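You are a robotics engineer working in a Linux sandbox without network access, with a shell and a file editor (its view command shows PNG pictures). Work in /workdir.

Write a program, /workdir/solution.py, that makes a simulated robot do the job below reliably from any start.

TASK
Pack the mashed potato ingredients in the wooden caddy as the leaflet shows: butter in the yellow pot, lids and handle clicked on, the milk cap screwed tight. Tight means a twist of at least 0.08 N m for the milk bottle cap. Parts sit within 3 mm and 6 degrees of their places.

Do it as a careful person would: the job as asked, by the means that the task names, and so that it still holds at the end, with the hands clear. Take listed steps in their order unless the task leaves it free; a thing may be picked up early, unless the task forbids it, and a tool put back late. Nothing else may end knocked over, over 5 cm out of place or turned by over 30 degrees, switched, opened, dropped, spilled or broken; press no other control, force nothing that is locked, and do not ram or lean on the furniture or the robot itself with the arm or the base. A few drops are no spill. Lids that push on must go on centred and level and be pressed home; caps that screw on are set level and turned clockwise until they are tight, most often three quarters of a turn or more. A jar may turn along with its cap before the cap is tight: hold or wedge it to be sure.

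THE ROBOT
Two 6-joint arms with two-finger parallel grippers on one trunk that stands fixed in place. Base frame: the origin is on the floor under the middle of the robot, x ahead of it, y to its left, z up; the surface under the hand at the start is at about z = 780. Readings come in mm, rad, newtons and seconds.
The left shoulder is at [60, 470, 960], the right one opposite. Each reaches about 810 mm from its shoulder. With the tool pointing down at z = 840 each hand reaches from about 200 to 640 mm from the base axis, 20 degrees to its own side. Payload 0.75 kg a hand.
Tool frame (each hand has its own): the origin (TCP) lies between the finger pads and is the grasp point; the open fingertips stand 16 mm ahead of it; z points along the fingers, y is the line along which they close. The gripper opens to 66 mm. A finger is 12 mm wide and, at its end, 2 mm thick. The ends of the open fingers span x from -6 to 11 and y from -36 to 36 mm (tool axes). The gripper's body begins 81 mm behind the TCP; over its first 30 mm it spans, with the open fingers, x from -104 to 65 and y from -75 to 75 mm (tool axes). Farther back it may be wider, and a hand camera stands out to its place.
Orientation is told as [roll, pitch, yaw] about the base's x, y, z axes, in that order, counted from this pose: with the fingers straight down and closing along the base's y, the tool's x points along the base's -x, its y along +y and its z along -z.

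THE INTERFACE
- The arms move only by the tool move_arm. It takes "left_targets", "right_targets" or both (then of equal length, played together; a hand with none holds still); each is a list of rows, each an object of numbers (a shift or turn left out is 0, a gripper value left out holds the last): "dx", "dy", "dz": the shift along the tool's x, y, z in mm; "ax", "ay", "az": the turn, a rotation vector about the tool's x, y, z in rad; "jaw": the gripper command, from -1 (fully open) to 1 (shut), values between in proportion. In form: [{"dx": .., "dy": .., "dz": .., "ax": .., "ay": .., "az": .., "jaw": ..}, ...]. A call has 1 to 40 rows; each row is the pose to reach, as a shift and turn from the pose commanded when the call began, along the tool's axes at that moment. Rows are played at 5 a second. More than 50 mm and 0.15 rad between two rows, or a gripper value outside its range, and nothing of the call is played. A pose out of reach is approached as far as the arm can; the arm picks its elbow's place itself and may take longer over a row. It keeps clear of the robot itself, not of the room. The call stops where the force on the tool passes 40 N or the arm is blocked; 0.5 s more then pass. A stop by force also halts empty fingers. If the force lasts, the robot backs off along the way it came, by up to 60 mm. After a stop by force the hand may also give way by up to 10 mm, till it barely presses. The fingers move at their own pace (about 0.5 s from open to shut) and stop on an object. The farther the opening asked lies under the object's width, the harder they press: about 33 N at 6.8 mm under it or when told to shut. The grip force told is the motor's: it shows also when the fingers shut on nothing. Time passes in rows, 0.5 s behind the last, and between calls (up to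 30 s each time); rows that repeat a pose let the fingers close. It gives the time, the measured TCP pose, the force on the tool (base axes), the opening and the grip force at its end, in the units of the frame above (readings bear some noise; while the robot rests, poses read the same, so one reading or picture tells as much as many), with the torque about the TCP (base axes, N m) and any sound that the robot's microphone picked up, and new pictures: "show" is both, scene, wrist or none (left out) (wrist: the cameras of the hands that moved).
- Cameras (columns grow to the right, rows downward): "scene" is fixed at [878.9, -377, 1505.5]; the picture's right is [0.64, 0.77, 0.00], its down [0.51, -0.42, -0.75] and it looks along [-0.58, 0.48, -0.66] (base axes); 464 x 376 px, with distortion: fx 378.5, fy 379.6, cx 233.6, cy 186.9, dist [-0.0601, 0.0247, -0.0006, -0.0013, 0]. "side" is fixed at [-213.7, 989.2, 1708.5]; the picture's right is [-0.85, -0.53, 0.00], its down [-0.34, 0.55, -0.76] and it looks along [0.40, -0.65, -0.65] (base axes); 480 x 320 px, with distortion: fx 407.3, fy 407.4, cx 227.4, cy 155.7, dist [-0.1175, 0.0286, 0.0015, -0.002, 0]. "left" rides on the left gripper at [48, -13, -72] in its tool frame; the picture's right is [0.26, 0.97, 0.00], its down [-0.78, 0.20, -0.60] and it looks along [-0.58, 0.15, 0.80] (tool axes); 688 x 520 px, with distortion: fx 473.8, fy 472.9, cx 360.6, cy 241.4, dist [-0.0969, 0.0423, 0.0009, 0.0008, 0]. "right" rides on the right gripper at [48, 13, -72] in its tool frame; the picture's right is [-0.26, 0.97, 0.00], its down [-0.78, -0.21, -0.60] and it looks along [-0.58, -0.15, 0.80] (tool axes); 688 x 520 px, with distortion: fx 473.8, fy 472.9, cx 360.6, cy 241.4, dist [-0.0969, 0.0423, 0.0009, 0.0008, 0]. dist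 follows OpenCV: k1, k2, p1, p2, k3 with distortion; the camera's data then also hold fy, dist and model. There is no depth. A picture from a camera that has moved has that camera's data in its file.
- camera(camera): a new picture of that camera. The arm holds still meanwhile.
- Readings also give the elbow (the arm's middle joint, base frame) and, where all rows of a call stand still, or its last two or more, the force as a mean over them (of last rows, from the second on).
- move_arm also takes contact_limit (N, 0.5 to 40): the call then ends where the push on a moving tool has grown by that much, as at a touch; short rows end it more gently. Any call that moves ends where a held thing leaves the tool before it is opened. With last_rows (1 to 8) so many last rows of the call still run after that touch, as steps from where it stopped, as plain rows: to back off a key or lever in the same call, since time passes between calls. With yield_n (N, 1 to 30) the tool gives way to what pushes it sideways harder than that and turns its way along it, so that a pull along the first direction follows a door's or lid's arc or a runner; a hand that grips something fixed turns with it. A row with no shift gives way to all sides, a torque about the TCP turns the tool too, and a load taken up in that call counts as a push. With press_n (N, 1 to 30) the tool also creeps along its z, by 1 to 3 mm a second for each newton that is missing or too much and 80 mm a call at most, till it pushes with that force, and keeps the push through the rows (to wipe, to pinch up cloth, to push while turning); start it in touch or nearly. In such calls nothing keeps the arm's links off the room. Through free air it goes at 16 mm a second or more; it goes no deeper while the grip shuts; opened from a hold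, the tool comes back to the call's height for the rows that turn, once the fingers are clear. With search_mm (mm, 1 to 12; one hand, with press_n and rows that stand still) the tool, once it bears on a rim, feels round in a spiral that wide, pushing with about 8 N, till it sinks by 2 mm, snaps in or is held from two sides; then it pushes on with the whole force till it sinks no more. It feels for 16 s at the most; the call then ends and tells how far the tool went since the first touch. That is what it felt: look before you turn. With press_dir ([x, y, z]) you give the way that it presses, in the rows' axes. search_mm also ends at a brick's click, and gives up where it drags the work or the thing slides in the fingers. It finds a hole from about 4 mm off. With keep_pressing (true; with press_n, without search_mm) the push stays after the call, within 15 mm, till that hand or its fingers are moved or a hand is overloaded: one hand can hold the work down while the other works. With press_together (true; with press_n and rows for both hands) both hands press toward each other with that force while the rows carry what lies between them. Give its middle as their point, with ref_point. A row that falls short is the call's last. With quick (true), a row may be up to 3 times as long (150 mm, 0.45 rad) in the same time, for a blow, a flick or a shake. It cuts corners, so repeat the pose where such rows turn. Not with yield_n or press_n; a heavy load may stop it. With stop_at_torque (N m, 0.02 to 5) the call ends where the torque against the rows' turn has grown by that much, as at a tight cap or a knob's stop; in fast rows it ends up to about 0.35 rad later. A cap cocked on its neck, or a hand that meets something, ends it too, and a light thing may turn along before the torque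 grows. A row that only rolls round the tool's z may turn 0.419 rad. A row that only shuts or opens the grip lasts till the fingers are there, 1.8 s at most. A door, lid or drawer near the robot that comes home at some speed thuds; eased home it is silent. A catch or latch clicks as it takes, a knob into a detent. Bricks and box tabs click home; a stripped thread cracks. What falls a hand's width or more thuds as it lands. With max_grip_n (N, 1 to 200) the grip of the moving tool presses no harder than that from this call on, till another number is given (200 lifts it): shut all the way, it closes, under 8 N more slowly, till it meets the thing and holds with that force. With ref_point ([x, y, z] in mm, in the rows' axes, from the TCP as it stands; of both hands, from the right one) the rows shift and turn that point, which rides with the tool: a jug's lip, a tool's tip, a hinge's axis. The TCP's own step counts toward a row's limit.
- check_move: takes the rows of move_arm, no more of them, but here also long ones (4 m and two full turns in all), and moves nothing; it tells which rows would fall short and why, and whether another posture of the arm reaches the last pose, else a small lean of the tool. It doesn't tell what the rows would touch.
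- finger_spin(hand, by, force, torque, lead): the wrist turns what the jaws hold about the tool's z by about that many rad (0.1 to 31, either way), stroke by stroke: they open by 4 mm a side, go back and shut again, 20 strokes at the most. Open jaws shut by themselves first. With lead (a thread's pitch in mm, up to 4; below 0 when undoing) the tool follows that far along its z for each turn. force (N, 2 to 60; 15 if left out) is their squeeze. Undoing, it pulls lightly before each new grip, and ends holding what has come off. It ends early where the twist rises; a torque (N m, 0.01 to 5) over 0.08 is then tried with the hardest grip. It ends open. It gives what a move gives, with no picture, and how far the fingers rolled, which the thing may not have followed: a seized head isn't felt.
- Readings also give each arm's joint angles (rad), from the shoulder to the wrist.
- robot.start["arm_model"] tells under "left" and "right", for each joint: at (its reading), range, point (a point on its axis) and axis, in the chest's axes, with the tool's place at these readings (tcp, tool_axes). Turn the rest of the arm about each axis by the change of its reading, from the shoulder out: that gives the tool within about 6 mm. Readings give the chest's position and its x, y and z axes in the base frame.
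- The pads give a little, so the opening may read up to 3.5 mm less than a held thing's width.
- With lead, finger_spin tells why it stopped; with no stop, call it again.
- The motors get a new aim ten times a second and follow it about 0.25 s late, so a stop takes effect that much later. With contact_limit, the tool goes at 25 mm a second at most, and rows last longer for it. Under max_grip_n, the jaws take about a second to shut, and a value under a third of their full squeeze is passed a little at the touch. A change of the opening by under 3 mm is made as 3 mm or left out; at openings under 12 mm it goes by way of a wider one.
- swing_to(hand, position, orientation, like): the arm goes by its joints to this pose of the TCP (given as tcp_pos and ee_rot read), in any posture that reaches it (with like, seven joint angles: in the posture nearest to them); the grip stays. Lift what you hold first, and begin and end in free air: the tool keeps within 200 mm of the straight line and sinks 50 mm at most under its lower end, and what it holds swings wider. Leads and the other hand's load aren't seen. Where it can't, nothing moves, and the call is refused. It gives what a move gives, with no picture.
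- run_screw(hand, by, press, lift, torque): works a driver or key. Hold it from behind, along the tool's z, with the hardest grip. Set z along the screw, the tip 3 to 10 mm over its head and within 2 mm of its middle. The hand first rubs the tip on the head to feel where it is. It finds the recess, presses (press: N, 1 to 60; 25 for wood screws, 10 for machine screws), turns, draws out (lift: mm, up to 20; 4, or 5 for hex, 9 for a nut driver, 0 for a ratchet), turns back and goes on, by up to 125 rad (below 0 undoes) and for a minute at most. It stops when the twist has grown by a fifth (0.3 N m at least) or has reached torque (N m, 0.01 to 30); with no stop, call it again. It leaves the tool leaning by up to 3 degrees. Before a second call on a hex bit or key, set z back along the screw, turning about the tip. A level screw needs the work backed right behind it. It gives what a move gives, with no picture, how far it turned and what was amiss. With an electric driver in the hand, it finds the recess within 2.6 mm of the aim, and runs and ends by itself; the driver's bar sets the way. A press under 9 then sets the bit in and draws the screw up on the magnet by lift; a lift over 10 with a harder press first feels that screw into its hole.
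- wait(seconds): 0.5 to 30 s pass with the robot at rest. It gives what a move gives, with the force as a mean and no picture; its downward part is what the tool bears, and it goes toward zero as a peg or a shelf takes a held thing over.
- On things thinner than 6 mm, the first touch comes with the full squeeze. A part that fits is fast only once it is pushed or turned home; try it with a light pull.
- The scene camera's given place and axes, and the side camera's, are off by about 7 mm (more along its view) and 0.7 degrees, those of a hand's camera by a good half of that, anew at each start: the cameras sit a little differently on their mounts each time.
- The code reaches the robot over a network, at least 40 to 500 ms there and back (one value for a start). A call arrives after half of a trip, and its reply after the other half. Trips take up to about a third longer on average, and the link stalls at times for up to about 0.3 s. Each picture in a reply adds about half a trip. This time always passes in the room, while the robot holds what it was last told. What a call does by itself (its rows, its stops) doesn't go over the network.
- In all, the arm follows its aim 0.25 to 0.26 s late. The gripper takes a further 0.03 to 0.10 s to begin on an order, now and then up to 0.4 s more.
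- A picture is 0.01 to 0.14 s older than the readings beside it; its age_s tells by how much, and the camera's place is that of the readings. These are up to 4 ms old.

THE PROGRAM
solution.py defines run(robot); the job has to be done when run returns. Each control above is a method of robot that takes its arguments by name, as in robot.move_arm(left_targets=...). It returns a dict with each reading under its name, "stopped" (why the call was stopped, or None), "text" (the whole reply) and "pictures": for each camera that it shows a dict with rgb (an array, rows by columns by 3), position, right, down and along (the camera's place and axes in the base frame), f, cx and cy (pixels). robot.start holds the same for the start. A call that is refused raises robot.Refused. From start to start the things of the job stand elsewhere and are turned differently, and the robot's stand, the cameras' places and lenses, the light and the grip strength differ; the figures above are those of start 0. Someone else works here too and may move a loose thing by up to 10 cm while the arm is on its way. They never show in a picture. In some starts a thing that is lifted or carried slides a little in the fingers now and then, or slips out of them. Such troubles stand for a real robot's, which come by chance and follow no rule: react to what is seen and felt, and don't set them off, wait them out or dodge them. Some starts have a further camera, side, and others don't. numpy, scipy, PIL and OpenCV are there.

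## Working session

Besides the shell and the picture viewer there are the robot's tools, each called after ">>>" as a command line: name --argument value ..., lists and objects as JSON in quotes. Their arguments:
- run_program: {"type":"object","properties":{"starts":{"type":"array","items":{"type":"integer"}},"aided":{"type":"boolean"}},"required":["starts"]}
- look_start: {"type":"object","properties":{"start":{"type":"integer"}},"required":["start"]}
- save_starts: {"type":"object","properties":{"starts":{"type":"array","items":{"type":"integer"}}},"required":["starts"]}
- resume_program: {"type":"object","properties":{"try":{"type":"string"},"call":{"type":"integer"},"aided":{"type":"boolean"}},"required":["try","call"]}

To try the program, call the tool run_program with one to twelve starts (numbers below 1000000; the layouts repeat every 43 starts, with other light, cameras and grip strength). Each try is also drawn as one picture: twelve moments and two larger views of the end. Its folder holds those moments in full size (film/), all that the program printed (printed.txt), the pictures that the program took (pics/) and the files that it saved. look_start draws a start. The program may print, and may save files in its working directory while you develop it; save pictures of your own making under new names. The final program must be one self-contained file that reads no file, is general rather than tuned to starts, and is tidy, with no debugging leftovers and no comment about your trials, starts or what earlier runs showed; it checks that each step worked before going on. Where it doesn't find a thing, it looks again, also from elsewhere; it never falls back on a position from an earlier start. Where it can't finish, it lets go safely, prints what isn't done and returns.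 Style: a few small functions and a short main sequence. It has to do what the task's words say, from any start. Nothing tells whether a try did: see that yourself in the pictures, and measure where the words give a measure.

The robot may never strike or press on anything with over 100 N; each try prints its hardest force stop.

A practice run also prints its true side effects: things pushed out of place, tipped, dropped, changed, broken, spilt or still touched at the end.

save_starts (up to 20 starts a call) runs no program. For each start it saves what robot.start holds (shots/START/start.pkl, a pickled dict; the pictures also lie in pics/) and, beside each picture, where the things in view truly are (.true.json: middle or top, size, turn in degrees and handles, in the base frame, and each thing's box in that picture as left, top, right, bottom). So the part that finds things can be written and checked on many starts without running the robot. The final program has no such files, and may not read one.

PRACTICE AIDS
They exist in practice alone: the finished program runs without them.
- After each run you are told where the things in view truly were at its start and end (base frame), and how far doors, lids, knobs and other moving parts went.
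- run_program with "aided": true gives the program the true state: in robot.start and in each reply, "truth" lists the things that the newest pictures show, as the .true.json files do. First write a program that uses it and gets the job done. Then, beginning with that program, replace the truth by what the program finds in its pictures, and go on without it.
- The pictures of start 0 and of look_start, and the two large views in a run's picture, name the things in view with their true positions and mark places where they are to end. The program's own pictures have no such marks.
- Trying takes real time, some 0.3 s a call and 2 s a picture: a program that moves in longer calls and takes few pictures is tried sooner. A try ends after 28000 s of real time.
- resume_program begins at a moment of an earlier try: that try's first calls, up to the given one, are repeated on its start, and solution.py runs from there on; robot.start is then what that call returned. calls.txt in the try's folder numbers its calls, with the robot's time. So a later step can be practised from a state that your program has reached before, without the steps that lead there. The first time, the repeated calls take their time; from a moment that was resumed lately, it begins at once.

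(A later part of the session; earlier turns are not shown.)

```bash
cd /workdir && cat src/h_grip.py src/i_carry.py
```

```text
# ---------------------------------------------------------------- choosing a grip

Carry = namedtuple("Carry", "cost arm grip start end")


def reaches(arm, twins, grip, rise, turning=False):
    """Pairs of a cost and one of a part's twin poses at which the arm can hold it by this grip, cheapest first."""
    found = []
    for twin in twins:
        tool = twin @ grip
        q = arm.angles(tool)
        others = [shifted(tool, rise * Z)] + [twin @ pose(axes=turn(spin * Z)) @ grip for spin in (0.5, -0.5) * turning]
        room = arm.room(q) > 0 and min(arm.room(q), *(arm.room(arm.angles(T)) for T in others))
        if room > 0:
            found.append((2 * (1 + tool[2, 2]) + 0.1 * q[3] ** 2 + 0.04 * q[5] ** 2 + 10 * max(0.35 - room, 0) ** 2, twin))
    return sorted(found, key=first)


def crowding(arm, part, T, grip, gap, bodies):
    """A cost for how near the hand comes to other things when it takes or leaves the part at T."""
    tool, gap = T @ grip, round(min(gap, OPEN))
    tools = [tool, tool @ pose(-20 * Z), tool @ pose(-45 * Z), shifted(tool, 20 * Z)]
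    blades = np.vstack([apply(T, finger_dots(gap)) for T in tools])
    if (blades[:, 2] - ground(blades, 3)).min() < -0.5:
        return np.inf
    q = arm.angles(tool)
    hand = np.vstack([apply(T, PALM_DOTS) for T in tools] + [apply(arm.forearm(q), FOREARM_DOTS)])
    free = min(clearance(blades[blades[:, 2] > ground(blades) + 7], bodies, 7), arm.leeway(q, gap) / 2,
               clearance(hand, bodies + [(part.shape, T)], 20) / 2 - 2)
    failures = sum(strides(tool, failed, 20, 0.2) < 1 for failed in part.failed_grips)
    return 1.5 / free - 1.5 / 7 + failures if free > 0.5 else np.inf


def stance(bench, arm, part, start, end):
    """The cheapest way for an arm to carry a part between two poses; to stand one up, it may take it nearer the foot."""
    bodies = bench.obstacles(part, part.seat if part.kind == "cube" else None)
    giver = arm.other.bodies if arm.other.held else []
    options, best = [], Carry(np.inf, arm, None, start, end)
    starts = [(strain, spins(start @ lean, part.spin_steps[0])) for strain, lean in part.leans]
    shares = (0, 0.3, 0.6) if isinstance(part, Round) and start[2, 2] < 0.3 and not part.seated(end) else [0]
    grips = [(cost + 2 * share, pose(-share * part.hold * Z) @ grip) for cost, grip in part.grips() for share in shares]
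    for (cost, grip), (strain, twins) in product(grips, starts):
        picks = reaches(arm, twins, grip, 25)
        drops = picks and reaches(arm, spins(end, part.spin_steps[1]), grip, part.depth + 15, part.kind == "cap")
        if drops:
            options.append((cost + strain + picks[0][0] + drops[0][0], cost + strain, grip, picks, drops))
    for _, cost, grip, picks, drops in takewhile(lambda option: option[0] < best.cost, sorted(options, key=first)):
        pick = cheapest(picks, lambda T: crowding(arm, part, T, grip, part.width + 14, bodies + giver))
        if cost + pick[0] + drops[0][0] < best.cost:
            drop = cheapest(drops, lambda T: crowding(arm, part, T, grip, part.width + part.opening, bodies))
            best = min(best, Carry(cost + pick[0] + drop[0], arm, grip, pick[1], drop[1]), key=first)
    return best


def best_stance(bench, part, start, end):
    return min((stance(bench, arm, part, start, end) for arm in bench.arms if not arm.held), key=first)


def stretch(bench, *poses):
    """How far beyond its easy reach the better placed arm has to go for all these poses."""
    return max(min(max(np.linalg.norm((T - arm.base)[:2, 3]) for T in poses) for arm in bench.arms) - 560, 0)


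def stations(bench, part, start, end, lying=False):
    """Free places on the board where a part can be put down on its way between two poses, the handiest first."""
    axes = [turn(spin * Z) for spin in (np.arange(4) * np.pi / 4 if part.kind == "divider" else [0])]
    if lying:
        axes = [turn(heading * Z) @ turn(-np.pi / 2 * Y) for heading in (0.7, -0.7)]
    bodies, found = bench.obstacles(part), []
    for x, y, R in product(range(-102, 160, 20), range(-400, 401, 25), axes):
        dots = apply(pose([x, y, 0], R), part.dots)
        if (ground(dots) == 0).all() and clearance(dots * [1, 1, 0] + 20 * Z, bodies, 19) > 13:
            found.append(pose([x, y, lying * part.width / 2], R))
    way = lambda A, B: np.hypot(stretch(bench, A, B), np.linalg.norm((A - B)[:2, 3]) / 6) ** 2
    return sorted(found, key=lambda T: way(start, T) + way(T, end))


def plan(bench, part):
    """The next carry: straight to the part's place if that is handy, else to a station; tells which of the two."""
    direct = best_stance(bench, part, part.pose, part.goal)
    if direct.cost < 2.5 or part.kind == "handle":
        return direct, True
    relays = [(direct.cost - 1, direct, True)]
    for k, station in enumerate(stations(bench, part, part.pose, part.goal)[:60]):
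        carry = best_stance(bench, part, part.pose, station)
        if carry.cost < min(relays, key=first)[0]:
            relays.append((carry.cost + best_stance(bench, part, station, part.goal).cost, carry, False))
        if min(relays, key=first)[0] < 1.5 + k / 10:
            break
    if min(relays, key=first)[0] == np.inf and part.pose[2, 2] < 0.3:
        turns = [best_stance(bench, part, part.pose, T) for T in stations(bench, part, part.pose, part.goal, True)[:12]]
        relays += [(carry.cost, carry, False) for carry in turns]
    return min(relays, key=first)[1:]


# ---------------------------------------------------------------- taking and leaving parts

def hovers(bench, arm, part, grip):
    """Postures over the part from which the open hand's camera sees it well."""
    bodies, lead = bench.obstacles() + arm.other.bodies, part.height - part.hold + 28
    options = [(abs(x) / 40 + abs(y) / 30 + abs(z) / 20, arm.angles(part.pose @ grip @ pose([15 + x, y, z - lead])))
               for x, y, z in corners((0, -15, 15, -30), (0, -20, 20), (0, -20, 12))]
    return choices(options, lambda q: 0 if arm.room(q) > 0 and clearance(arm.dots(q), bodies) > 4 else np.inf, 0.06)


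def spot(bench, part, view):
    """Measures the pose of a resting part in a view; tells whether it is there."""
    if part.packed:
        part.pose = part.home @ pose((inverse(part.home) @ part.pose)[:3, 3] * [1, 1, 0])
    doubt = part.rest_doubt(part.pose, 3)
    doubt[2, 2] = 0.1 if part.packed else doubt[2, 2] + 2.25

    def search(guess):
        fit = Search(part.shape, guess, doubt, [view], bench.obstacles(part))
        agreement = np.exp(-np.sum((fit.pose - part.pose)[:2, 3] ** 2) / 32)
        expected = 0.15 * agreement - 0.1 * part.packed * (1 - agreement)
        return fit.quality * part.credit(view, fit.pose) + expected - 3 / max(fit.count - 10, 1), fit

    merit, fit = search(part.pose)
    if merit < 0.7:
        merit, fit = max([(merit, fit), *map(search, part.pose @ part.strays)], key=first)
    note(view, 'spot', part, fit)  # dev
    if merit > 0.51:
        part.pose = fit.pose
    return merit > 0.51


def approaches(bench, part, carry):
    """Measures a part from close by and brings the open fingers to it; yields the pose in which they are to hold it."""
    arm, lean = carry.arm, inverse(part.pose) @ carry.start
    park(bench, arm.other)
    arm.set_jaws(OPEN)
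    for q in islice(hovers(bench, arm, part, lean @ carry.grip), 2) if carry.cost < np.inf else ():
        travel(bench, arm, q)
        view = look(arm)
        part.failed_grips.append(carry.start @ carry.grip)
        if (not part.packed or track(bench, view)) and spot(bench, part, view):
            tool = part.pose @ lean @ carry.grip
            before = tool @ pose(-(part.height - part.hold + 12) * Z)
            arm.reach(before, gap=part.width + 14)
            arm.trim(before, 1.5)
            arm.reach(tool, 2.5)
            arm.trim(tool, 1.2)
            tell('grip', to_twist(inverse(tool) @ arm.tool), arm)  # dev
            yield part.pose @ lean
    if not part.packed:
        part.lose(part.pose)
    raise Trouble(f"the {part.name} is not where it was, or out of reach")


def fills(arm, part):
    """Whether the fingers stand as they do on this part."""
    return part.width - 2.5 - 0.12 * part.width < arm.gap < part.width + 2.5


def take(bench, part, carry):
    """Grips a part; gives the arm that holds it."""
    arm, grip = carry.arm, carry.grip
    for T in approaches(bench, part, carry):
        arm.set_jaws(0, max_grip_n=part.squeeze)
        if fills(arm, part):
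            part.failed_grips.pop()
            grasp = inverse(arm.tool) @ T
            centre = apply(grasp, apply(grip, PAD))
            square = np.cross(grasp[:3, :3] @ grip[:3, 1], Y) * isinstance(part, (Divider, Cube))
            arm.held, arm.grasp, arm.heard = part, pose(centre * [1, 0, 1], turn(square)) @ pose(-centre) @ grasp, ""
            return arm
        withdraw(arm, part)
        part.missed.append(part.pose)


def drag(bench, part):
    """Draws a flat part out from beside the robot's stand, where the fingers cannot get round it, with their tips."""
    arm, bodies = bench.arms[int(part.pose[1, 3] < 0)], bench.obstacles(part)
    grip = grip_pose((part.height + 14) * Z, 0, -0.2)
    twins = reaches(arm, spins(part.pose, np.pi / 12), grip, 25)
    cost, start = cheapest(twins, lambda T: crowding(arm, part, T, grip, OPEN, bodies))
    T = next(approaches(bench, part, Carry(cost, arm, grip, part.pose if start is None else start, None)))
    way = max((40 * turn(heading * Z) @ X for heading in (0, 0.4, -0.4, 0.8, -0.8)),
              key=lambda way: clearance(apply(T, part.dots) + way + 8 * Z, bodies, 7))
    arm.set_jaws(10)
    arm.reach(shifted(arm.tool, -(8 + len(part.missed)) * Z), 2)
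    arm.bear(arm.straight(shifted(arm.tool, way), 3), -8 * Z)
    tell('dragged', to_twist(inverse(T @ grip) @ arm.tool), arm)  # dev
    arm.reach(shifted(arm.tool, 25 * Z))
    part.pose = shifted(T, way)


def withdraw(arm, part):
    arm.set_jaws(part.width + part.opening)
    arm.reach(arm.tool @ pose(-(part.height - part.hold + 20) * Z), 4)
    arm.set_jaws(OPEN)


def release(arm):
    part, arm.held = arm.held, None
    part.pose = arm.tool @ arm.grasp
    withdraw(arm, part)


def lift_to(bench, arm, end):
    """Lifts the held part clear and carries it to above a pose."""
    part = arm.held
    arm.reach(shifted(arm.tool, (20 if isinstance(part, Round) else 32) * Z), 4)
    travel(bench, arm, arm.angles(shifted(end, (part.depth + 15) * Z) @ inverse(arm.grasp)))


def offer(bench, arm, part):
    """A pose between the arms, leaning to the free one, in which that one can take the part from the other."""
    giver, taker = copy(arm), copy(arm.other)
    middle, taker.other = (giver.base + taker.base)[:3, 3] / 2 + 280 * X, giver
    poses = [pose(middle, turn(yaw * Z) @ turn(arm.side * roll * X)) for yaw, roll in product(TILTS[2:27:3], (0.6, 0.8, 1))]

    def surcharge(T):
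        giver.joints = arm.angles(T @ inverse(arm.grasp))
        return stance(bench, taker, part, T, T).cost

    cost, end = cheapest(reaches(arm, np.vstack([spins(T, np.pi) for T in poses]), inverse(arm.grasp), 0), surcharge)
    print('offer', arm.hand, '%.2f' % cost, inverse(arm.grasp).round(2).tolist(), arm.gap, end is not None and fmt(end[:3, 2] * 10))  # dev
    if end is None:
        raise Trouble(f"the {part.name} cannot be handed over")
    return end


def hand_over(bench, part):
    """Picks a fallen divider up and holds it out till the other hand has taken it; gives that hand's plan."""
    plank, fallen, part.pose = Plank(part), part.pose, None
    try:
        giver = take(bench, plank, best_stance(bench, plank, fallen, fallen))
        lift_to(bench, giver, shifted(offer(bench, giver, part), -(part.depth + 15) * Z))
        part.pose = giver.tool @ giver.grasp
        carry, direct = plan(bench, part)
        take(bench, part, carry)
    finally:
        part.lose(fallen)
    release(giver)
    park(bench, giver)
    return carry, direct


def set_down(arm, end):
    bring(arm, end, 8, 2.5)
    bring(arm, end, 0, step=2)
    arm.bear([arm.joints], -2 * Z)
    part = arm.held
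    release(arm)
    part.pose = end


def watch(bench, arm, views):
    """Measures in views of the hand at rest how the part sits in it, and where its seat is; tells whether it could."""
    part, guess, fits = arm.held, arm.tool @ arm.grasp, []
    for view in views:
        if not track(bench, view, [(part.shape, guess)]):
            return False
        view.pose = inverse(bench.caddy.pose) @ view.pose
    for view in views:
        view.pose = bench.caddy.pose @ view.pose
    slip = spread(1.5, 0.5 if view is arm.view else 1, 2, 0.015, 0.04, 0.012)
    doubt = in_outer_frame(inverse(arm.grasp) @ pose(PAD), slip)
    for scale, reach, swing in [(1, 6, 0), (2, 10, 0), (4, 14, 0)] + [(3, 8, swing) for swing in part.swings]:
        start = arm.tool @ pose(PAD, turn(swing * Y)) @ pose(-PAD) @ arm.grasp
        fit = Search(part.shape, start, doubt * scale ** 2 + part.play, views, bench.things(), reach)
        for v in views: note(v, 'held' if v is view else None, part, fit, guess)  # dev
        fits += [(fit.quality - 0.01 * scale - 0.08 * abs(swing) ** 0.5, fit.pose)] * int(fit.found)
        if fit.found and fit.quality > 0.7:
            break
    if fits:
        arm.grasp = inverse(arm.tool) @ max(fits, key=first)[1]
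    view.covers.append((part.shape, arm.tool @ arm.grasp))
    return bool(fits) and (part.seat is bench.caddy or spot(bench, part.seat, view))


def vantages(bench, arm):
    """Postures near the present one from which the hand's camera sees the caddy and the seat past the held part."""
    part, view, bodies = arm.held, copy(arm.view), bench.obstacles() + arm.other.bodies
    view.fingers = finger_shape(arm.gap)

    def surcharge(q):
        if arm.room(q) < 0 or clearance(arm.dots(q), bodies) < min(clearance(arm.dots(arm.joints), bodies), 8):
            return np.inf
        view.pose, covers = arm.true(q) @ arm.mount, [(part.shape, arm.true(q) @ arm.grasp)]
        counts = [len(view.shown(*thing.body, bench.things(thing) + covers)) for thing in (bench.caddy, part.seat)]
        return 3 * np.maximum(1 - np.divide(counts, (100, 55)), 0).sum()

    shifts = corners(range(-75, 76, 25), range(-75, 76, 25), (0, 25, 60))
    return choices([(np.linalg.norm(by) / 100, arm.angles(shifted(arm.tool, by))) for by in shifts], surcharge, 0.08)


def sight(bench, arm):
    """Measures the held part and its place with the hand's own camera; gives the place, turned as the part is."""
    start = arm.joints
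    for q in islice(vantages(bench, arm), 3):
        travel(bench, arm, q)
        if watch(bench, arm, [look(arm)]):
            if tilt_of(arm, q) > 0.3:
                raise Trouble(f"the {arm.held.name} has swung in the fingers")
            travel(bench, arm, start)
            return facing(arm, arm.held.goal)
    raise Trouble(f"the {arm.held.name} or its place is not to be seen")


def facing(arm, place):
    """That place, upright and turned as the held part is."""
    return pose(place[:3, 3], levelled(arm.tool @ arm.grasp, 0)[:3, :3])


def bring(arm, goal, height, tolerance=np.inf, step=4):
    """Brings the held part to that height above a goal."""
    tool = shifted(goal, height * Z) @ inverse(arm.grasp)
    arm.reach(tool, step)
    arm.trim(tool, tolerance, tries=5 * (tolerance < np.inf))
    at('at %.0f' % height, arm, goal)  # dev


def rub(arm, place, start, end, wander):
    """Lowers the held part slowly while it wanders, so that it drops into the opening it meets."""
    tool = lambda numbers: place(*numbers) @ inverse(arm.grasp)
    arm.reach(tool(start), 3)
    arm.trim(tool(start), 1.5, 60, 2)
    arm.play([arm.angles(tool(numbers)) for numbers in start + SHARES * np.subtract(end, start) + wander])
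```

```bash
cd /workdir && cat src/j_fit.py src/k_pack.py
```

```text
# ---------------------------------------------------------------- fitting parts

SHARES = np.linspace(0, 1, 36)[1:, None]
SWAY = (0.4 + 0.6 * SHARES) * np.sin(7 * np.pi * SHARES)
SPIRAL = SHARES * np.c_[np.cos(8 * np.pi * SHARES), np.sin(8 * np.pi * SHARES)]


def askew(part, along, first_across, first_height, second_across, second_height):
    """A long part's pose in its goal's frame, from a shift along it and the places of its two ends."""
    ends = np.array([[along, first_across, first_height], [along, second_across, second_height]])
    _, yaw, pitch = (ends[0] - ends[1]) / (2 * part.half)
    return pose(ends.mean(0), turn([0, -pitch, yaw]))


def divider_move(part, first_end, second_end):
    """Start, end and wander of a divider's next rub, by its ends' heights: the crossing, each end in turn, then down."""
    now = (0, 0, first_end, 0, second_end)
    if not part.slots[0] and first_end + second_end > 68:
        return (0, 0, 41, 0, 41), (0, 0, 29, 0, 29), SWAY * (2, 5, 0, 5, 0)
    if first_end > 21:
        return np.minimum(now, (-2.5, 0, 27, 0, 32)), (2.5, 0, 17, 0, 28), SWAY * (0, 7, 0, 0, 0)
    if second_end > 21:
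        return (2.5, 0, 18, 0, min(second_end + 2, 29)), (4, 0, 16, 0, 13), SWAY * (0, 2, 0, 8, 0)
    return now, (0, 0, -5, 0, -5), SWAY * (0, 2, 0, 2, 0)


def handle_move(part, first_end, second_end):
    """The same for the handle: one leg after the other, then down."""
    now = (0, 0, first_end, 0, second_end)
    if first_end > 19:
        return (-1, 0, 26, 0, 34), (-1, 0, 14, 0, 27), 4 * SPIRAL @ np.eye(2, 5)
    if second_end > 19:
        return now, (0, 0, 12, 0, 11), SWAY * (0, 0, 0, 8, 0)
    return now, (0, 0, 0, 0, 0), SWAY * (0, 1, 0, 1, 0)


def observe(bench, eye, part, headings):
    """Views of a long part above its place, taken by the free hand's camera along these headings."""
    sights = apply(part.goal, corners(np.linspace(-part.half, part.half, 6), [0], np.linspace(28, part.height + 25, 4)))
    for heading in headings:
        aim(bench, eye, sights.mean(0) - 25 * Z, 230 + part.height, heading, 0.8, sights)
        yield look(eye)


def ends_of(arm, part):
    """The goal of a held long part and its ends' misses; the first end is the lower one, or the one nearer the arm."""
    tip = lambda T: apply(T, part.half * X)
    held = min(spins(arm.tool @ arm.grasp, np.pi), key=lambda T: 30 * tip(T)[2] + np.linalg.norm(tip(T) - arm.base[:3, 3]))
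    arm.grasp = inverse(arm.tool) @ held
    goal = max(spins(part.goal, np.pi), key=lambda T: T[:3, 0] @ held[:3, 0])
    ends = corners((part.half, -part.half), [0], [16])
    return goal, apply(inverse(goal) @ held, ends) - ends


def put_back(bench, arm):
    """Draws the caddy back, by the part that sits in it, to where it stood at first."""
    drift = levelled(bench.caddy.pose, 0)
    if strides(np.eye(4), drift, 7, 0.05) > 1:
        arm.reach(inverse(drift) @ arm.tool, 2)
        move_caddy(bench, np.eye(4))
        watch(bench, arm, [look(arm.other)])


def slot_in(bench, arm, part, move, slack):
    """Works a long part into its place, while the other hand watches its ends; lifts it where it sticks."""
    upward, lowest, stuck, headings = arm.grasp[:3, 2], np.inf, 0, np.array([0.3, 1.3])
    for attempt in range(24):
        headings = headings[::-1]
        if not watch(bench, arm, list(observe(bench, arm.other, part, headings))):
            headings = np.array([0.3, 1.3]) + 0.5 * np.cos(2 * attempt)
            continue
        goal, ends = ends_of(arm, part)
        heights, astray = ends[:, 2], ((np.abs(ends[:, :2]).max(1) > 6) & (ends[:, 2] < 18)).any()
        stuck, lowest = (stuck + 1) * (heights.sum() > lowest - 3), min(lowest, heights.sum())
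        print('   ends', np.round(ends[0], 1), np.round(ends[1], 1))  # dev
        if heights.max() < slack + 1.5 * stuck and not astray:
            return
        if angle_between(upward, arm.grasp[:3, 2]) > 0.3:
            break
        if stuck > 2 or astray:
            arm.reach(shifted(arm.tool, (part.depth + 6 - heights.min()) * Z), 3)
            lowest = np.inf
        else:
            rub(arm, lambda *numbers: goal @ askew(part, *numbers), *move(part, *heights))
    raise Trouble(f"the {part.name} does not go in")


def fit_divider(bench, arm, part):
    slot_in(bench, arm, part, divider_move, 3)
    put_back(bench, arm)


def fingertip_pose(arm, point):
    """A pose near the tool's with both fingertips on a point at one height; the flank of a finger would get caught."""
    def cost(T):
        return 10 * max(abs(T[2, 1]), 0.1) + strides(arm.tool, T, np.inf, 1) - 50 * min(arm.room(arm.angles(T)), 0)

    return min((pose(point, T[:3, :3]) @ pose(-TIP) for T in spins(arm.tool, np.pi / 24)), key=cost)


def push_home(bench, arm, part):
    """Presses the held part till it snaps: in the grip, then, harder than the grip can hold, with the fingertips."""
    with suppress(Trouble):
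        arm.press([force for force in (8, 14, 19, 23, 27, 31) if force * np.sqrt(1 - arm.tool[2, 1] ** 2) < 20])
    if "snap" in arm.heard:
        return
    release(arm)
    if isinstance(part, Round) and track(bench, view := look(arm)):
        spot(bench, part, view)
    tips = fingertip_pose(arm, [*apply(part.pose, part.height * Z)[:2], part.goal[2, 3] + part.height + 2])
    above = shifted(tips, 18 * Z)
    travel(bench, arm, arm.angles(above))
    arm.trim(above, 1.5)
    arm.set_jaws(5)
    with suppress(Trouble):
        arm.reach(tips, 2)
        arm.press((20, 26, 31, 36, 42))
    arm.reach(shifted(tips, 25 * Z))
    arm.set_jaws(OPEN)
    if "snap" not in arm.heard:
        raise Trouble(f"the {part.name} does not snap home")


def fit_handle(bench, arm, part):
    slot_in(bench, arm, part, handle_move, 7)
    park(bench, arm.other)
    push_home(bench, arm, part)


def fit_lid(bench, arm, part):
    goal = sight(bench, arm)
    bring(arm, goal, 11, 0.8)
    bring(arm, goal, 0, step=2.5)
    push_home(bench, arm, part)


def fit_pot(bench, arm, part):
    bring(arm, sight(bench, arm), part.depth + 8, 2.5)


def fit_butter(bench, arm, part):
    goal = sight(bench, arm)
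    fingers = apply(inverse(arm.grasp), finger_shape(part.width + part.opening).dots(2))
    lowest = part.seat.height - part.place[2, 3] - fingers[np.hypot(*fingers[:, :2].T) > 18.5, 2].min()
    bring(arm, goal, part.depth + 8, 1)
    bring(arm, goal, min(lowest, 25), 1.5, 2.5)


def settle(bench, arm, rest):
    """Rubs the held part into its ring or over its neck, till it rests at that height above its goal."""
    for radius in (1.5, 3, 2, 4, 3):
        goal = shifted(sight(bench, arm), rest * Z)
        bring(arm, goal, 14, 1)
        rub(arm, lambda *by: shifted(goal, by), (0, 0, 11), (0, 0, 3), radius * SPIRAL @ np.eye(2, 3))
        bring(arm, goal, -1)
        if (arm.tool @ arm.grasp - goal)[2, 3] < 5:
            return goal
        bring(arm, goal, 22)
    raise Trouble(f"the {arm.held.name} does not settle")


def fit_shaker(bench, arm, part):
    fit_pot(bench, arm, part)
    bring(arm, facing(arm, part.goal), 17)
    settle(bench, arm, 0)


def sweep(bench, arm, place):
    """The postures before and after a place, clockwise, through which the hand can turn what it holds there."""
    bodies = bench.obstacles(arm.held.seat) + arm.other.bodies
    free = lambda q: arm.room(q) > -0.03 and clearance(arm.dots(q), bodies) > 5
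    posture = lambda spin: arm.angles(place @ pose(axes=turn(spin * Z)) @ inverse(arm.grasp))
    back, on = (list(takewhile(free, map(posture, side * np.arange(0.05, 1.3, 0.1)))) for side in (1, -1))
    return back[::-1], on


def fit_cap(bench, arm, part):
    """Turns the cap on in strokes, with the bottle pressed down and wedged in a corner, till the twist is high thrice."""
    if not part.seated(arm.tool @ arm.grasp):
        goal = settle(bench, arm, 3)
        arm.bear([arm.joints] + sweep(bench, arm, goal)[1], -6 * Z)
    corner = facing(arm, part.seat.goal @ shifted(part.place, (-10, 10, 1)))
    bring(arm, corner, 1)
    stroke, turns, tight = sum(sweep(bench, arm, corner), []), 0, 0
    while tight < 3 or turns < 1.8:
        if turns > 4.5 or len(stroke) < 5:
            raise Trouble("the cap does not get tight")
        arm.set_jaws(part.width + 10)
        arm.play([q for q in stroke[::-1] if q[5] < arm.joints[5]] + stroke[:1])
        arm.trim(arm.true(stroke[0]), 1.5)
        arm.set_jaws(0)
        if not fills(arm, part):
            raise Trouble("the cap has come off")
        twist = arm.bear(stroke, (-2.5, 2.5, -13 if turns < 2.2 else -18))
        turns, tight = turns + 0.1 * len(stroke) / (2 * np.pi), tight + (twist > 0.125)
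        print('    stroke', len(stroke), 'turns %.2f twist %.2f' % (turns, twist), arm.gap, arm.heard)  # dev


FITS = {"divider": fit_divider, "pot": fit_pot, "cube": fit_butter, "lid": fit_lid, "bottle": fit_pot, "cap": fit_cap,
        "shaker": fit_shaker, "top": fit_lid, "handle": fit_handle}


# ---------------------------------------------------------------- packing

TOLERANCES = {"pot": 4, "lid": 2, "bottle": 4, "cap": 2}


def leave(arm, part):
    """Lets go of a part; a loose one is first stood, with what it is fastened to, in the middle of its cell."""
    if part.kind in TOLERANCES:
        bring(arm, facing(arm, part.home), 1.5, 0.8)
    release(arm)


def deliver(bench, part):
    """Carries a part to its place, or to a station on the way."""
    if part.pose is None:
        find_again(bench, part)
    if part.closes and part.pose[2, 3] < 3 and best_stance(bench, part, part.pose, part.pose).cost == np.inf:
        drag(bench, part)
    if part.kind == "divider" and part.pose[2, 2] < 0.75:
        carry, direct = hand_over(bench, part)
    else:
        carry, direct = plan(bench, part)
        take(bench, part, carry)
    arm = carry.arm
    print(part.name, carry.arm.hand, direct, 'cost %.2f' % carry.cost, carry.grip is not None and 'tilt %.0f' % np.degrees(np.arccos(-carry.grip[2, 2])), 't%.0f' % carry.arm.reply['time'], 'call', bench.robot.n + bench.robot.n0)  # dev
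    if not (direct and part.kind == "cap" and part.seated(part.pose)):
        lift_to(bench, arm, carry.end)
    if not direct:
        return set_down(arm, carry.end)
    FITS[part.kind](bench, arm, part)
    part.packed = True
    if arm.held:
        leave(arm, part)
    part.pose = levelled(part.pose, part.goal[2, 3]) if isinstance(part, Round) else part.goal


def close_views(bench, part):
    """Views of a packed part: from a hand that is near it already, then from several sides."""
    top = apply(part.pose, circle(part.width / 2, part.height, 8)[:, :3])
    for arm in bench.arms:
        if np.linalg.norm((arm.tool - part.pose)[:3, 3]) < 100:
            yield look(arm)
    for side, heading in product((part.side, -part.side), (0.8, 0)):
        arm = bench.arms[side < 0]
        with suppress(Trouble):
            park(bench, arm.other)
            aim(bench, arm, top.mean(0), 210, heading, 1.2, top, bench.things(part, part.seat))
        yield look(arm)


def buttered(view, pot):
    """Whether butter shows in the pot's mouth."""
    points = apply(pot.pose, corners(range(-10, 11, 4), range(-10, 11, 4), [41]))
    points = points[view.sees(points, [(POT_WALL, pot.pose)])]
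    return view.sample(view.likeness("shaded butter"), apply(inverse(view.pose), points)).sum() > 2 + 0.2 * len(points)


def offset(bench, part):
    """How far a packed part is seen to stand from its place; the butter only has to be in its pot."""
    for view in filter(partial(track, bench), close_views(bench, part)):
        if part.kind == "cube":
            print('    buttered', buttered(view, part.seat)); truth(bench, part); truth(bench, part.seat)  # dev
            if spot(bench, part.seat, view) and buttered(view, part.seat):
                return 0
        elif spot(bench, part, view):
            if part.seat is not bench.caddy:
                part.seat.pose = part.pose @ inverse(part.place)
            print('    off', part.name, fmt((part.pose - part.home)[:3, 3])); truth(bench, part)  # dev
            return np.linalg.norm((part.pose - part.home)[:2, 3])
    part.lose(part.pose)
    raise Trouble(f"the {part.name} is not seen in its place")


def let_go(bench, arm):
    """Frees a hand after a mishap: what it still holds is left at its place, or else stood on the board."""
    part, grip, here = arm.held, inverse(arm.grasp), arm.tool @ arm.grasp
    if not fills(arm, part):
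        arm.held = None
        if part.kind == "cube" and np.linalg.norm((here - part.goal)[:2, 3]) < 30:
            part.pose, part.packed = part.goal, True
        else:
            part.lose(here)
        return
    if part.seated(here):
        return release(arm)
    ends = [part.pose] if part.kind in ("handle", "plank") else stations(bench, part, here, here)
    bodies = bench.obstacles()
    for end in (T for station in ends for T in spins(station, part.spin_steps[1])):
        if reaches(arm, [end], grip, part.depth + 15) and crowding(arm, part, end, grip, part.width + 14, bodies) < 1:
            lift_to(bench, arm, end)
            return set_down(arm, end)
    raise Trouble(f"there is no place to put the {part.name} down")


def free_hands(bench):
    for arm in bench.arms:
        if arm.held:
            let_go(bench, arm)


def recover(bench, arm):
    """Frees the hands after a mishap and sees where the caddy stands."""
    with suppress(Trouble):
        free_hands(bench)
        track(bench, *survey(bench, arm, [(bench.caddy.pose[:2, 3] * [1, arm.side], 340, 0.7)]))


def pack(bench, part, allowance=0.0):
    """Works on a part till it is seen to sit in its place, and clears up after each mishap."""
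    for attempt in range(12):
        tolerance = TOLERANCES.get(part.kind, 8) + allowance + 0.1 * attempt
        try:
            free_hands(bench)
            if not part.packed:
                deliver(bench, part)
            elif not isinstance(part, Round) or offset(bench, part) < tolerance:
                return
            else:
                leave(take(bench, part, best_stance(bench, part, part.pose, part.pose)), part)
        except Trouble as trouble:
            print("Trying again:", trouble)
            recover(bench, bench.arms[part.side < 0])
    raise Trouble(f"the {part.name} does not come to sit in its place")


def get_ready(bench):
    for arm in bench.arms:
        arm.follow(arm.arc(arm.joints, arm.home))
    for arm in bench.arms:
        find_caddy(bench, arm)
        find_parts(bench, arm)
        park(bench, arm)
    for arm in bench.arms[::-1]:
        survey(bench, arm, CLOSE_UPS)


def finish(bench):
    with suppress(Trouble):
        free_hands(bench)
    for arm in bench.arms:
        with suppress(Trouble):
            park(bench, arm)


def run(robot):
    bench = Bench(robot)
    *contents, handle = bench.parts
    closures = [part for part in contents if part.closes]
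    try:
        get_ready(bench)
        for part in contents + closures + [handle]:
            pack(bench, part)
        for part in closures:
            pack(bench, part, 0.5)
        print("The caddy is packed.")
    except Trouble as trouble:
        print(f"Given up: {trouble}. Still to pack: {[part.name for part in bench.parts if not part.packed]}")
    finish(bench)
```

```bash
cd /workdir && cat p12.py nb.py t_c.py build.sh final.sh; cat devlog.py
```

```text
import os,sys; os.environ['OMP_NUM_THREADS']='1'; os.environ['OPENBLAS_NUM_THREADS']='1'
from off import *
from nb import nominal
import lib,re
lib.fmt=lambda v: np.round(v,1)
O={s:tr.origin(s) for s in range(42)}
def cals():
    out=[]
    for f in sorted(glob.glob('runs/04[0-5]*/ck_long_divider_*')+glob.glob('runs/05*/ck_ready*')+glob.glob('runs/053*/ck_long*')):
        s=int(re.findall(r'start(\d+)',f)[0])%43; st=pickle.load(open(f,'rb')); A=[]
        for a in st['arms']:
            A.append((shifted(a['base'],O[s]),a['errors'],a['lengths']))
        out.append((f,A))
    return out
def put(b,o,A):
    for a,(base,e,l) in zip(b.arms,A): a.base=shifted(base,-o); a.errors=e; a.lengths=l
if __name__=='__main__':
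    import collections
    G=collections.defaultdict(list)
    for s in O: G[tuple(O[s][:2].round(-1))].append(s)
    for k in sorted(G): print(k,G[k])
    C=cals(); print(len(C))
    for s in map(int,sys.argv[1:]):
        b,o=nominal(s); p=b.parts[0]; R=[]
        for f,A in C:
            put(b,O[s],A); R.append(stance(b,b.arms[1],p,p.pose,p.pose).cost)
        print(s,O[s],'inf',np.isinf(R).sum(),np.sort(R).round(1))
"""nominal bench for a start from shots/"""
from dv import *
import lib, tr, time
lib.fmt=lambda v: np.round(v,1)
def nominal(s):
    st=pickle.load(open('shots/%d/start.pkl'%s,'rb'))
    class R: start=st; Refused=Exception
    b=Bench(R); o=tr.origin(s)+[-0.5,0,0]
    for a in b.arms: a.base=pose(a.shoulder-o); a.joints=a.home.copy()
    TP=true_parts(s)
    for p in b.parts:
        if p.name in TP:
            c,tilt,yaw,z=TP[p.name]; p.pose=pose([c[0],c[1],z])
    return b,o
if __name__=='__main__':
    for s in range(42):
        b,o=nominal(s); print(s,o[:2].round(),[a.base[:3,3].round() for a in b.arms])


WALL = 7500
real_run, real_pack = run, pack


def run(robot):
    global pack, Bench
    robot = dev_start(robot); bench = Bench(robot); Bench = lambda robot: bench
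    def pack(bench, part, *a):
        if not part.packed: save(robot, bench, part.name)
        real_pack(bench, part, *a)
    try:
        real_run(robot)
    finally:
        dev_end(robot, bench)
#!/bin/bash
cd /workdir
if [ -n "$1" ]; then cat src/*.py devlog.py "$@" > solution.py; else cat src/*.py > solution.py; fi
cat src/*.py > lib.py
python3 -m py_compile solution.py && wc -l solution.py
#!/bin/bash
# builds the final solution.py (no dev lines) and lists names that are used only once
cd /workdir
cat src/*.py | grep -v '# dev$' > ${1:-solution.py}
python3 - ${1:-solution.py} <<'PY'
import ast,sys,re,collections,builtins
src=open(sys.argv[1]).read(); t=ast.parse(src)
load=collections.Counter(); store=set()
for n in ast.walk(t):
    if isinstance(n,ast.Name): (load.update([n.id]) if isinstance(n.ctx,ast.Load) else store.add(n.id))
    elif isinstance(n,ast.Attribute): (load.update([n.attr]) if isinstance(n.ctx,ast.Load) else store.add(n.attr))
    elif isinstance(n,(ast.FunctionDef,ast.ClassDef)): store.add(n.name)
    elif isinstance(n,ast.alias): store.add(n.asname or n.name)
    elif isinstance(n,ast.arg): store.add(n.arg)
    elif isinstance(n,ast.ExceptHandler) and n.name: store.add(n.name)
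print('unused',sorted(s for s in store if not load[s] and not s.startswith('_')))
print('undefined',sorted({n.id for n in ast.walk(t) if isinstance(n,ast.Name)}-store-set(dir(builtins))))
L=src.split('\n'); print(len(L),'lines, longest',max(map(len,L)))
F=sorted(((n.end_lineno-n.lineno+1,n.name) for n in ast.walk(t) if isinstance(n,ast.FunctionDef)),reverse=True); print(len(F),F[:5])
PY
import pickle, time, resource, numpy as np
import builtins
def print(*a, **k):
    with open('dev.txt', 'a') as f: builtins.print(*a, **k, file=f)
    if str(a[0]).startswith(('Given', 'The caddy', 'wall')): builtins.print(*a, **k)
class Logged:
    def __init__(s,robot):
        s._r=robot; s.Refused=robot.Refused; s.start=robot.start; s._f=open('log.pkl','wb'); s._put("start",{},robot.start); s.n=0; s.n0=0; s.waited=0; s.t0=time.time(); s.limit=globals().get("WALL",3600); s.start0=robot.start
    def _put(s,name,kw,o):
        d={k:v for k,v in o.items() if k!='pictures'}
        d['pictures']={c:{**{k:v for k,v in p.items() if k!='rgb'},'sig':p['rgb'][::40,::40].copy()} for c,p in o.get('pictures',{}).items()}
        pickle.dump((name,kw,d),s._f); s._f.flush()
    def note(s,**kw):
        pickle.dump(('note',kw,{}),s._f); s._f.flush()
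    def __getattr__(s,name):
        f=getattr(s._r,name)
        def call(**kw):
            t=time.time(); o=f(**kw); o['wall']=time.time()-t; s.waited+=o['wall']; s.n+=1; s._put(name,kw,o)
            if time.time()-s.t0>s.limit: raise KeyboardInterrupt('wall limit')
            return o
        return call


class Light:
    def __init__(s, v):
        for k in ('pose', 'mount', 'gap', 'quality', 'items'):
            if hasattr(v, k): setattr(s, k, getattr(v, k))


def dev_start(robot):
    np.set_printoptions(suppress=True, precision=2, linewidth=200)
    robot = Logged(robot); snap = Arm.snap; robot.views = []
    def keep(arm):
        if robot.views:
            for k, (w, d) in enumerate(robot.views[:-3]):
                if isinstance(w, View): robot.views[k] = (Light(w), d)
        v = snap(arm); robot.views.append((v, dict(hand=arm.hand, q=arm.joints, call=robot.n, tag=getattr(robot, 'tag', None) if 'tag' in robot.__dict__ else None, tool=arm.tool, held=arm.held and arm.held.name, grasp=arm.grasp))); return v
    Arm.snap = keep
    return robot


def dev_end(robot, bench):
    print('wall %.0f waited %.0f cpu %.0f MB %.0f calls %d' % (time.time() - robot.t0, robot.waited, time.process_time(), resource.getrusage(0).ru_maxrss / 1e3, robot.n))
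    out = [dict(d, pose=v.pose, mount=v.mount, gap=v.gap, quality=getattr(v, "quality", None), items=getattr(v, "items", [])) for v, d in robot.views]
    pickle.dump((out, [(a.base, a.errors, a.mount, a.sightings) for a in bench.arms]), open('views.pkl', 'wb'))


def save(robot, bench, label):
    P = bench.parts
    bench.extra = bench.caddy.pose, [p.packed for p in P], 0
    state = dict(start={k: v for k, v in robot.start0.items()}, parts=[p.pose for p in P], extra=getattr(bench, 'extra', None),
                 arms=[{k: (P.index(v) if k == 'held' and v else v) for k, v in vars(a).items() if k not in ('robot', 'reply', 'other', 'view')} for a in bench.arms])
    pickle.dump(state, open('ck_%s_%d.pkl' % (label.replace(' ', '_'), robot.n + robot.n0), 'wb'))


def restore(robot, run, call):
    import glob
    state = pickle.load(open(glob.glob('/workdir/runs/%s*/ck_*_%d.pkl' % (run, call))[0], 'rb'))
    now, robot.start = robot.start, state['start']
    robot.start0, robot.n0 = state['start'], call
    bench = Bench(robot)
    for p, T in zip(bench.parts, state['parts']): p.pose = T
    for a, d in zip(bench.arms, state['arms']):
        d.pop('play', 0); d.pop('heard', 0); vars(a).update(d); a.held = None if d['held'] is None else bench.parts[d['held']]
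        if a.hand + '_tcp_pos' in now: a.read(now)
    if state['extra']:
        bench.caddy.pose, packed, _ = state['extra']
        for p, k in zip(bench.parts, packed): p.packed = k
    if abs(np.linalg.svd(bench.caddy.pose[:3, :3])[1] - 1).max() > 1e-9:
        bench.caddy.pose = levelled(bench.caddy.pose, 0)
        for p in bench.parts:
            if p.packed: p.pose = p.goal
    for a in bench.arms: a.view.mount = a.mount
    return bench


def truth_of(reply, origin):
    return {t['name']: (np.array(t['centre']) - origin, t['tilt'], t['yaw']) for t in reply.get('truth', [])}


def state(arm, goal, label=''):
    r = arm.reply; h = arm.hand
    print('   %-8s' % label, np.round(to_twist(inverse(goal) @ arm.tool @ arm.grasp) * [1, 1, 1, 57, 57, 57], 1), 'F', np.round(r[h + '_force']), 'gap %.1f' % arm.gap, ' '.join(l for l in r['text'].split('\n') if not l.startswith(('left', 'right', 'time', 'chest', 'truth')))[:200])


def log_moves(robot):
    play = Arm.play; robot.moves = []
    def logged(arm, path, *a, **k):
        start, lag = arm.joints, arm.lag
        ok = play(arm, path, *a, **k)
        robot.moves.append((arm.hand, start, lag, np.array(path), arm.joints, k, arm.held and arm.held.name, arm.reply['time']))
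        pickle.dump(robot.moves, open('moves.pkl', 'wb'))
        return ok
    Arm.play = logged


def true_of(arm, name, origin):
    return [(np.array(t['centre']) - origin, t['tilt'], t['yaw']) for t in arm.reply.get('truth', []) if t['name'] == name]


DEG = np.array([1, 1, 1, 57.3, 57.3, 57.3])


def fmt(v):
    return '[' + ' '.join('%.1f' % x for x in v) + ']'


def note(view, label, part, fit, guess=None):
    guess = part.pose if guess is None else guess
    if label: print('    %s %s q%.2f n%d' % (label, part.name, fit.quality, fit.count), fmt(to_twist(inverse(pose(guess[:3, 3])) @ fit.pose @ inverse(pose(axes=guess[:3, :3]))) * DEG))
    view.items = getattr(view, 'items', []) + [(part.name, fit.pose)]


def extra(arm):
    r = arm.reply
    return ' | '.join(l for l in r['text'].split('\n') if not l.startswith(('left_', 'right_', 'left joints', 'right joints', 'time', 'chest', 'truth')))[:250]


def tell(label, twist, arm):
    print('   ', label, fmt(np.array(twist) * DEG), 'F', fmt(arm.reply[arm.hand + '_force']), 'gap %.1f' % arm.gap, extra(arm))


def at(label, arm, goal):
    T = arm.tool @ arm.grasp
    tell(label, to_twist(inverse(pose(goal[:3, 3])) @ T @ inverse(pose(axes=levelled(T, 0)[:3, :3]))), arm)


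TRUE_NAMES = {'yellow pot': 'butter pot', 'green pot': 'celery leaves pot', 'blue pot': 'cream cheese pot', 'purple pot': 'garlic pot', 'butter': 'butter cube', 'milk bottle': 'small milk bottle', 'milk cap': 'milk bottle cap', 'salt': 'salt shaker', 'pepper': 'pepper shaker'}


def truth(bench, part):
    T = bench.arms[0].reply.get('truth', [])
    L = [t for t in T if t['name'] == 'long divider']
    name = TRUE_NAMES.get(part.name, part.name.replace(' lid', ' pot lid'))
    for t in T:
        if t['name'] == name and L:
            a = np.radians((L[0]['yaw'] + 180) % 180 - 90)
            c = turn(-a * Z) @ (np.array(t['centre']) - L[0]['centre'])
            print('    TRUE', part.name, fmt([c[0], c[1], t['foot_top_z'][0] - 792, t['foot_top_z'][1] - 792]), 'tilt', t['tilt'])


def yaws(arm):
    r = arm.call([{}], show='scene')
    T = {t['name']: t for t in r.get('truth', [])}
    print('     ', *['%s %s z%s yaw %s tilt %s;' % (n[-6:], T[n]['centre'][:2], T[n]['foot_top_z'][0] - 792, T[n]['yaw'], T[n]['tilt']) for n in ('small milk bottle', 'milk bottle cap') if n in T])
```

```bash
cd /workdir && cat off.py p10.py; ls runs | tr '\n' ' '; head -60 runs/053_start46/dev.txt | cut -c1-200
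```

```text
"""offline bench at a given call of a run (parts from the last checkpoint before it)"""
from dv import *
import re
def bench_at(r,call):
    d=rundir(r); L=loadlog.load(d,False)
    f=max((f for f in glob.glob(d+'/ck_*') if int(re.findall(r'(\d+)\.pkl',f)[0])<=call),key=lambda f:int(re.findall(r'(\d+)\.pkl',f)[0]))
    st=pickle.load(open(f,'rb'))
    class R: start=st['start']; Refused=Exception
    b=Bench(R)
    for p,T in zip(b.parts,st['parts']): p.pose=T
    for a,dd in zip(b.arms,st['arms']):
        vars(a).update(dd); a.held=None; a.read(L[call][2]); a.view.mount=a.mount
    b.caddy.pose,packed,_=st['extra']
    for p,k in zip(b.parts,packed): p.packed=k
    b.views=pickle.load(open(d+'/views.pkl','rb'))[0]; b.L=L
    return b
import os,sys; os.environ['OMP_NUM_THREADS']='1'; os.environ['OPENBLAS_NUM_THREADS']='1'
from nb import *
import multiprocessing as mp
def one(s):
    b,o=nominal(s); out=[]
    for p in b.parts:
        if p.pose is None or p.kind in ('divider','handle'):
            p.pose=p.goal; p.packed=True; continue
        c,d=plan(b,p)
        if c.cost>1.5 or not d:
            out.append('%s %.1f %s %s'%(p.name,c.cost,'' if d else 'relay',p.pose[:3,3].round()))
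        p.pose=p.goal; p.packed=True
    return s,out
if __name__=='__main__':
    with mp.Pool(int(sys.argv[1])) as P:
        for s,out in P.imap(one,range(42)): print(s,'; '.join(out),flush=True)
004_start0 005_start11 005_start2 006_start2 007_start2 008_start0 008_start3 009_start14 009_start6 010_start6 011_start3 012_start0 012_start15 012_start16 012_start20 012_start22 012_start27 012_start4 012_start9 013_start6 014_start6 015_start6 016_start6 017_start14 017_start6 018_start14 018_start6 019_start6 020_start6 021_start6 022_start6 023_start6 024_start6 025_start6 026_start6 027_start6 028_start6 029_start6 030_start6 031_start6 032_start6 033_start6 034_start6 035_start6 036_start14 036_start6 037_start0 037_start20 037_start3 037_start9 038_start3 039_start16 039_start20 039_start3 039_start9 040_start0 040_start13 040_start16 040_start18 040_start20 040_start25 040_start3 040_start9 041_start1 041_start15 041_start21 041_start22 041_start27 041_start4 041_start46 041_start52 041_start56 042_start10 042_start11 042_start12 042_start17 042_start19 042_start2 042_start5 042_start7 042_start8 042_start95 043_start10 043_start11 043_start17 043_start19 043_start23 043_start24 043_start26 043_start28 043_start29 043_start68 044_start11 044_start29 044_start45 044_start48 044_start50 044_start51 044_start53 044_start55 044_start57 044_start59 044_start61 044_start63 045_start44 045_start47 045_start49 045_start51 045_start54 045_start58 045_start60 045_start61 045_start62 045_start64 045_start65 045_start66 046_start30 046_start31 046_start32 046_start33 046_start34 046_start35 046_start36 046_start37 046_start38 046_start39 046_start40 046_start41 048_start32 049_start32 050_start32 051_start118 051_start32 051_start45 051_start49 051_start59 051_start64 051_start75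 051_start77 052_start118 052_start32 052_start75 053_start45 053_start46 053_start49 053_start59 053_start64 053_start77 mount left 0.88 [40.7 -8.2 -68.6]
    seek blue lid 0.65 [114.3 374.8 -1.1 0.2]
    seek green lid 0.67 [23.9 205.2 0.1 0.7]
    seek purple lid 0.76 [115.0 289.3 -1.3 0.5]
    seek yellow lid 0.70 [115.4 205.0 -1.5 0.5]
    seek blue pot 0.56 [-65.1 204.7 0.7 0.4]
    seek green pot 0.59 [-64.7 289.1 -0.1 0.6]
    seek purple pot 0.54 [-64.8 373.7 -0.6 0.5]
    seek yellow pot 0.64 [24.7 374.3 0.2 0.2]
    seek butter 0.75 [24.9 289.4 -0.9 0.6]
mount right 0.91 [49.6 8.3 -76.1]
    seek milk bottle 0.62 [-55.2 -195.1 0.5 0.2]
    seek milk cap 0.74 [-69.8 -265.3 0.5 0.3]
    seek pepper 0.65 [0.7 -477.2 -11.6 0.4]
    seek salt 0.62 [56.2 -439.8 0.8 90.9]
    seek pepper top 0.74 [17.0 -165.3 -0.4 0.4]
    seek salt top 0.68 [-78.6 -453.3 -10.8 0.2]
    spot long divider q0.86 n171 [0.3 -0.9 -0.2 -0.0 -0.8 0.1]
    grip [0.7 -0.9 -0.3 0.4 0.2 0.0] F [-6.4 0.2 -1.2] gap 18.9 
DROP long divider -5.1 0.09
    track caddy q0.81 n387 [-0.2 -0.1 0.2 -0.2 0.2 0.1]
    [([660.0, -330.0, 811.0], 0, -90.0), ([615.0, -330.0, 811.0], 0, -90.0), ([570.0, -330.0, 811.0], 0, -90.0)]
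      cand 0.70 0.71 0.45 [156.2 -263.1 29.6] [-0.6 -0.0 0.8]
      cand 0.70 0.72 0.62 [142.5 -279.9 19.3] [-0.0 0.0 1.0]
      cand 0.69 0.68 0.44 [156.2 -282.2 29.9] [-0.6 0.0 0.8]
      cand 0.66 0.67 0.45 [157.1 -292.7 27.2] [-0.6 0.0 0.8]
      cand 0.61 0.61 0.37 [158.7 -281.5 1.7] [1.0 -0.0 -0.1]
      cand 0.60 0.60 0.39 [158.6 -281.7 -0.3] [1.0 -0.0 0.0]
    seek long divider 0.67 [142.5 -279.9 0.4 0.1]
Trying again: the long divider is not where it was, or out of reach
    track caddy q0.80 n388 [0.0 0.0 -0.0 -0.0 -0.0 -0.0]
      cand 0.70 0.70 0.61 [142.3 -280.0 19.7] [-0.0 0.0 1.0]
      cand 0.68 0.71 0.48 [148.4 -279.4 24.8] [-0.4 -0.0 0.9]
      cand 0.68 0.68 0.48 [155.5 -261.0 31.0] [-0.6 -0.0 0.8]
      cand 0.67 0.66 0.48 [155.4 -293.1 31.4] [-0.6 0.0 0.8]
      cand 0.64 0.69 0.38 [158.5 -283.5 24.9] [-0.6 -0.0 0.8]
      cand 0.60 0.61 0.33 [158.2 -279.4 2.9] [1.0 -0.0 -0.1]
    seek long divider 0.59 [142.4 -280.0 0.8 0.2]
Trying again: the long divider is not where it was, or out of reach
    track caddy q0.81 n389 [0.0 -0.0 -0.0 -0.0 0.0 -0.0]
      cand 0.70 0.70 0.39 [139.7 -279.9 26.6] [0.0 -0.0 1.0]
      cand 0.68 0.69 0.46 [148.2 -279.5 22.2] [-0.4 -0.0 0.9]
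      cand 0.68 0.68 0.49 [155.5 -259.7 30.9] [-0.6 -0.0 0.8]
      cand 0.66 0.67 0.48 [155.6 -293.5 30.7] [-0.6 0.0 0.8]
      cand 0.62 0.69 0.50 [146.5 -279.5 22.6] [-0.3 -0.0 1.0]
      cand 0.62 0.64 0.30 [158.4 -283.3 28.0] [-0.5 -0.1 0.9]
    seek long divider 0.57 [166.3 -259.6 15.4 34.5]
    spot long divider q0.77 n183 [-7.3 5.7 -10.8 0.2 8.8 0.2]
    grip [-0.3 1.3 -0.4 -0.0 -0.1 -0.3] F [1.7 0.5 -0.5] gap 18.9 
    spot long divider q0.73 n140 [7.9 -0.2 -0.1 0.1 -3.3 0.4]
    grip [-0.5 -0.2 0.1 0.1 0.0 -0.2] F [-5.3 2.0 0.5] gap 20.4 
Trying again: the long divider is not where it was, or out of reach
    track caddy q0.81 n387 [8.3 -1.3 0.0 0.0 0.0 0.9]
      cand 0.74 0.74 0.38 [180.6 -233.8 15.4] [-0.5 -0.0 0.9]
      cand 0.72 0.71 0.33 [181.3 -254.1 15.8] [-0.5 -0.0 0.9]
      cand 0.72 0.74 0.40 [174.1 -236.6 27.2] [-0.5 0.0 0.9]
      cand 0.70 0.75 0.49 [180.3 -270.3 17.0] [-0.4 -0.0 0.9]
      cand 0.68 0.71 0.40 [174.6 -252.4 27.0] [-0.5 0.0 0.9]
      cand 0.64 0.66 0.22 [147.2 -235.3 17.7] [-0.4 0.1 0.9]
    seek long divider 0.61 [188.7 -269.8 0.0 26.4]
```

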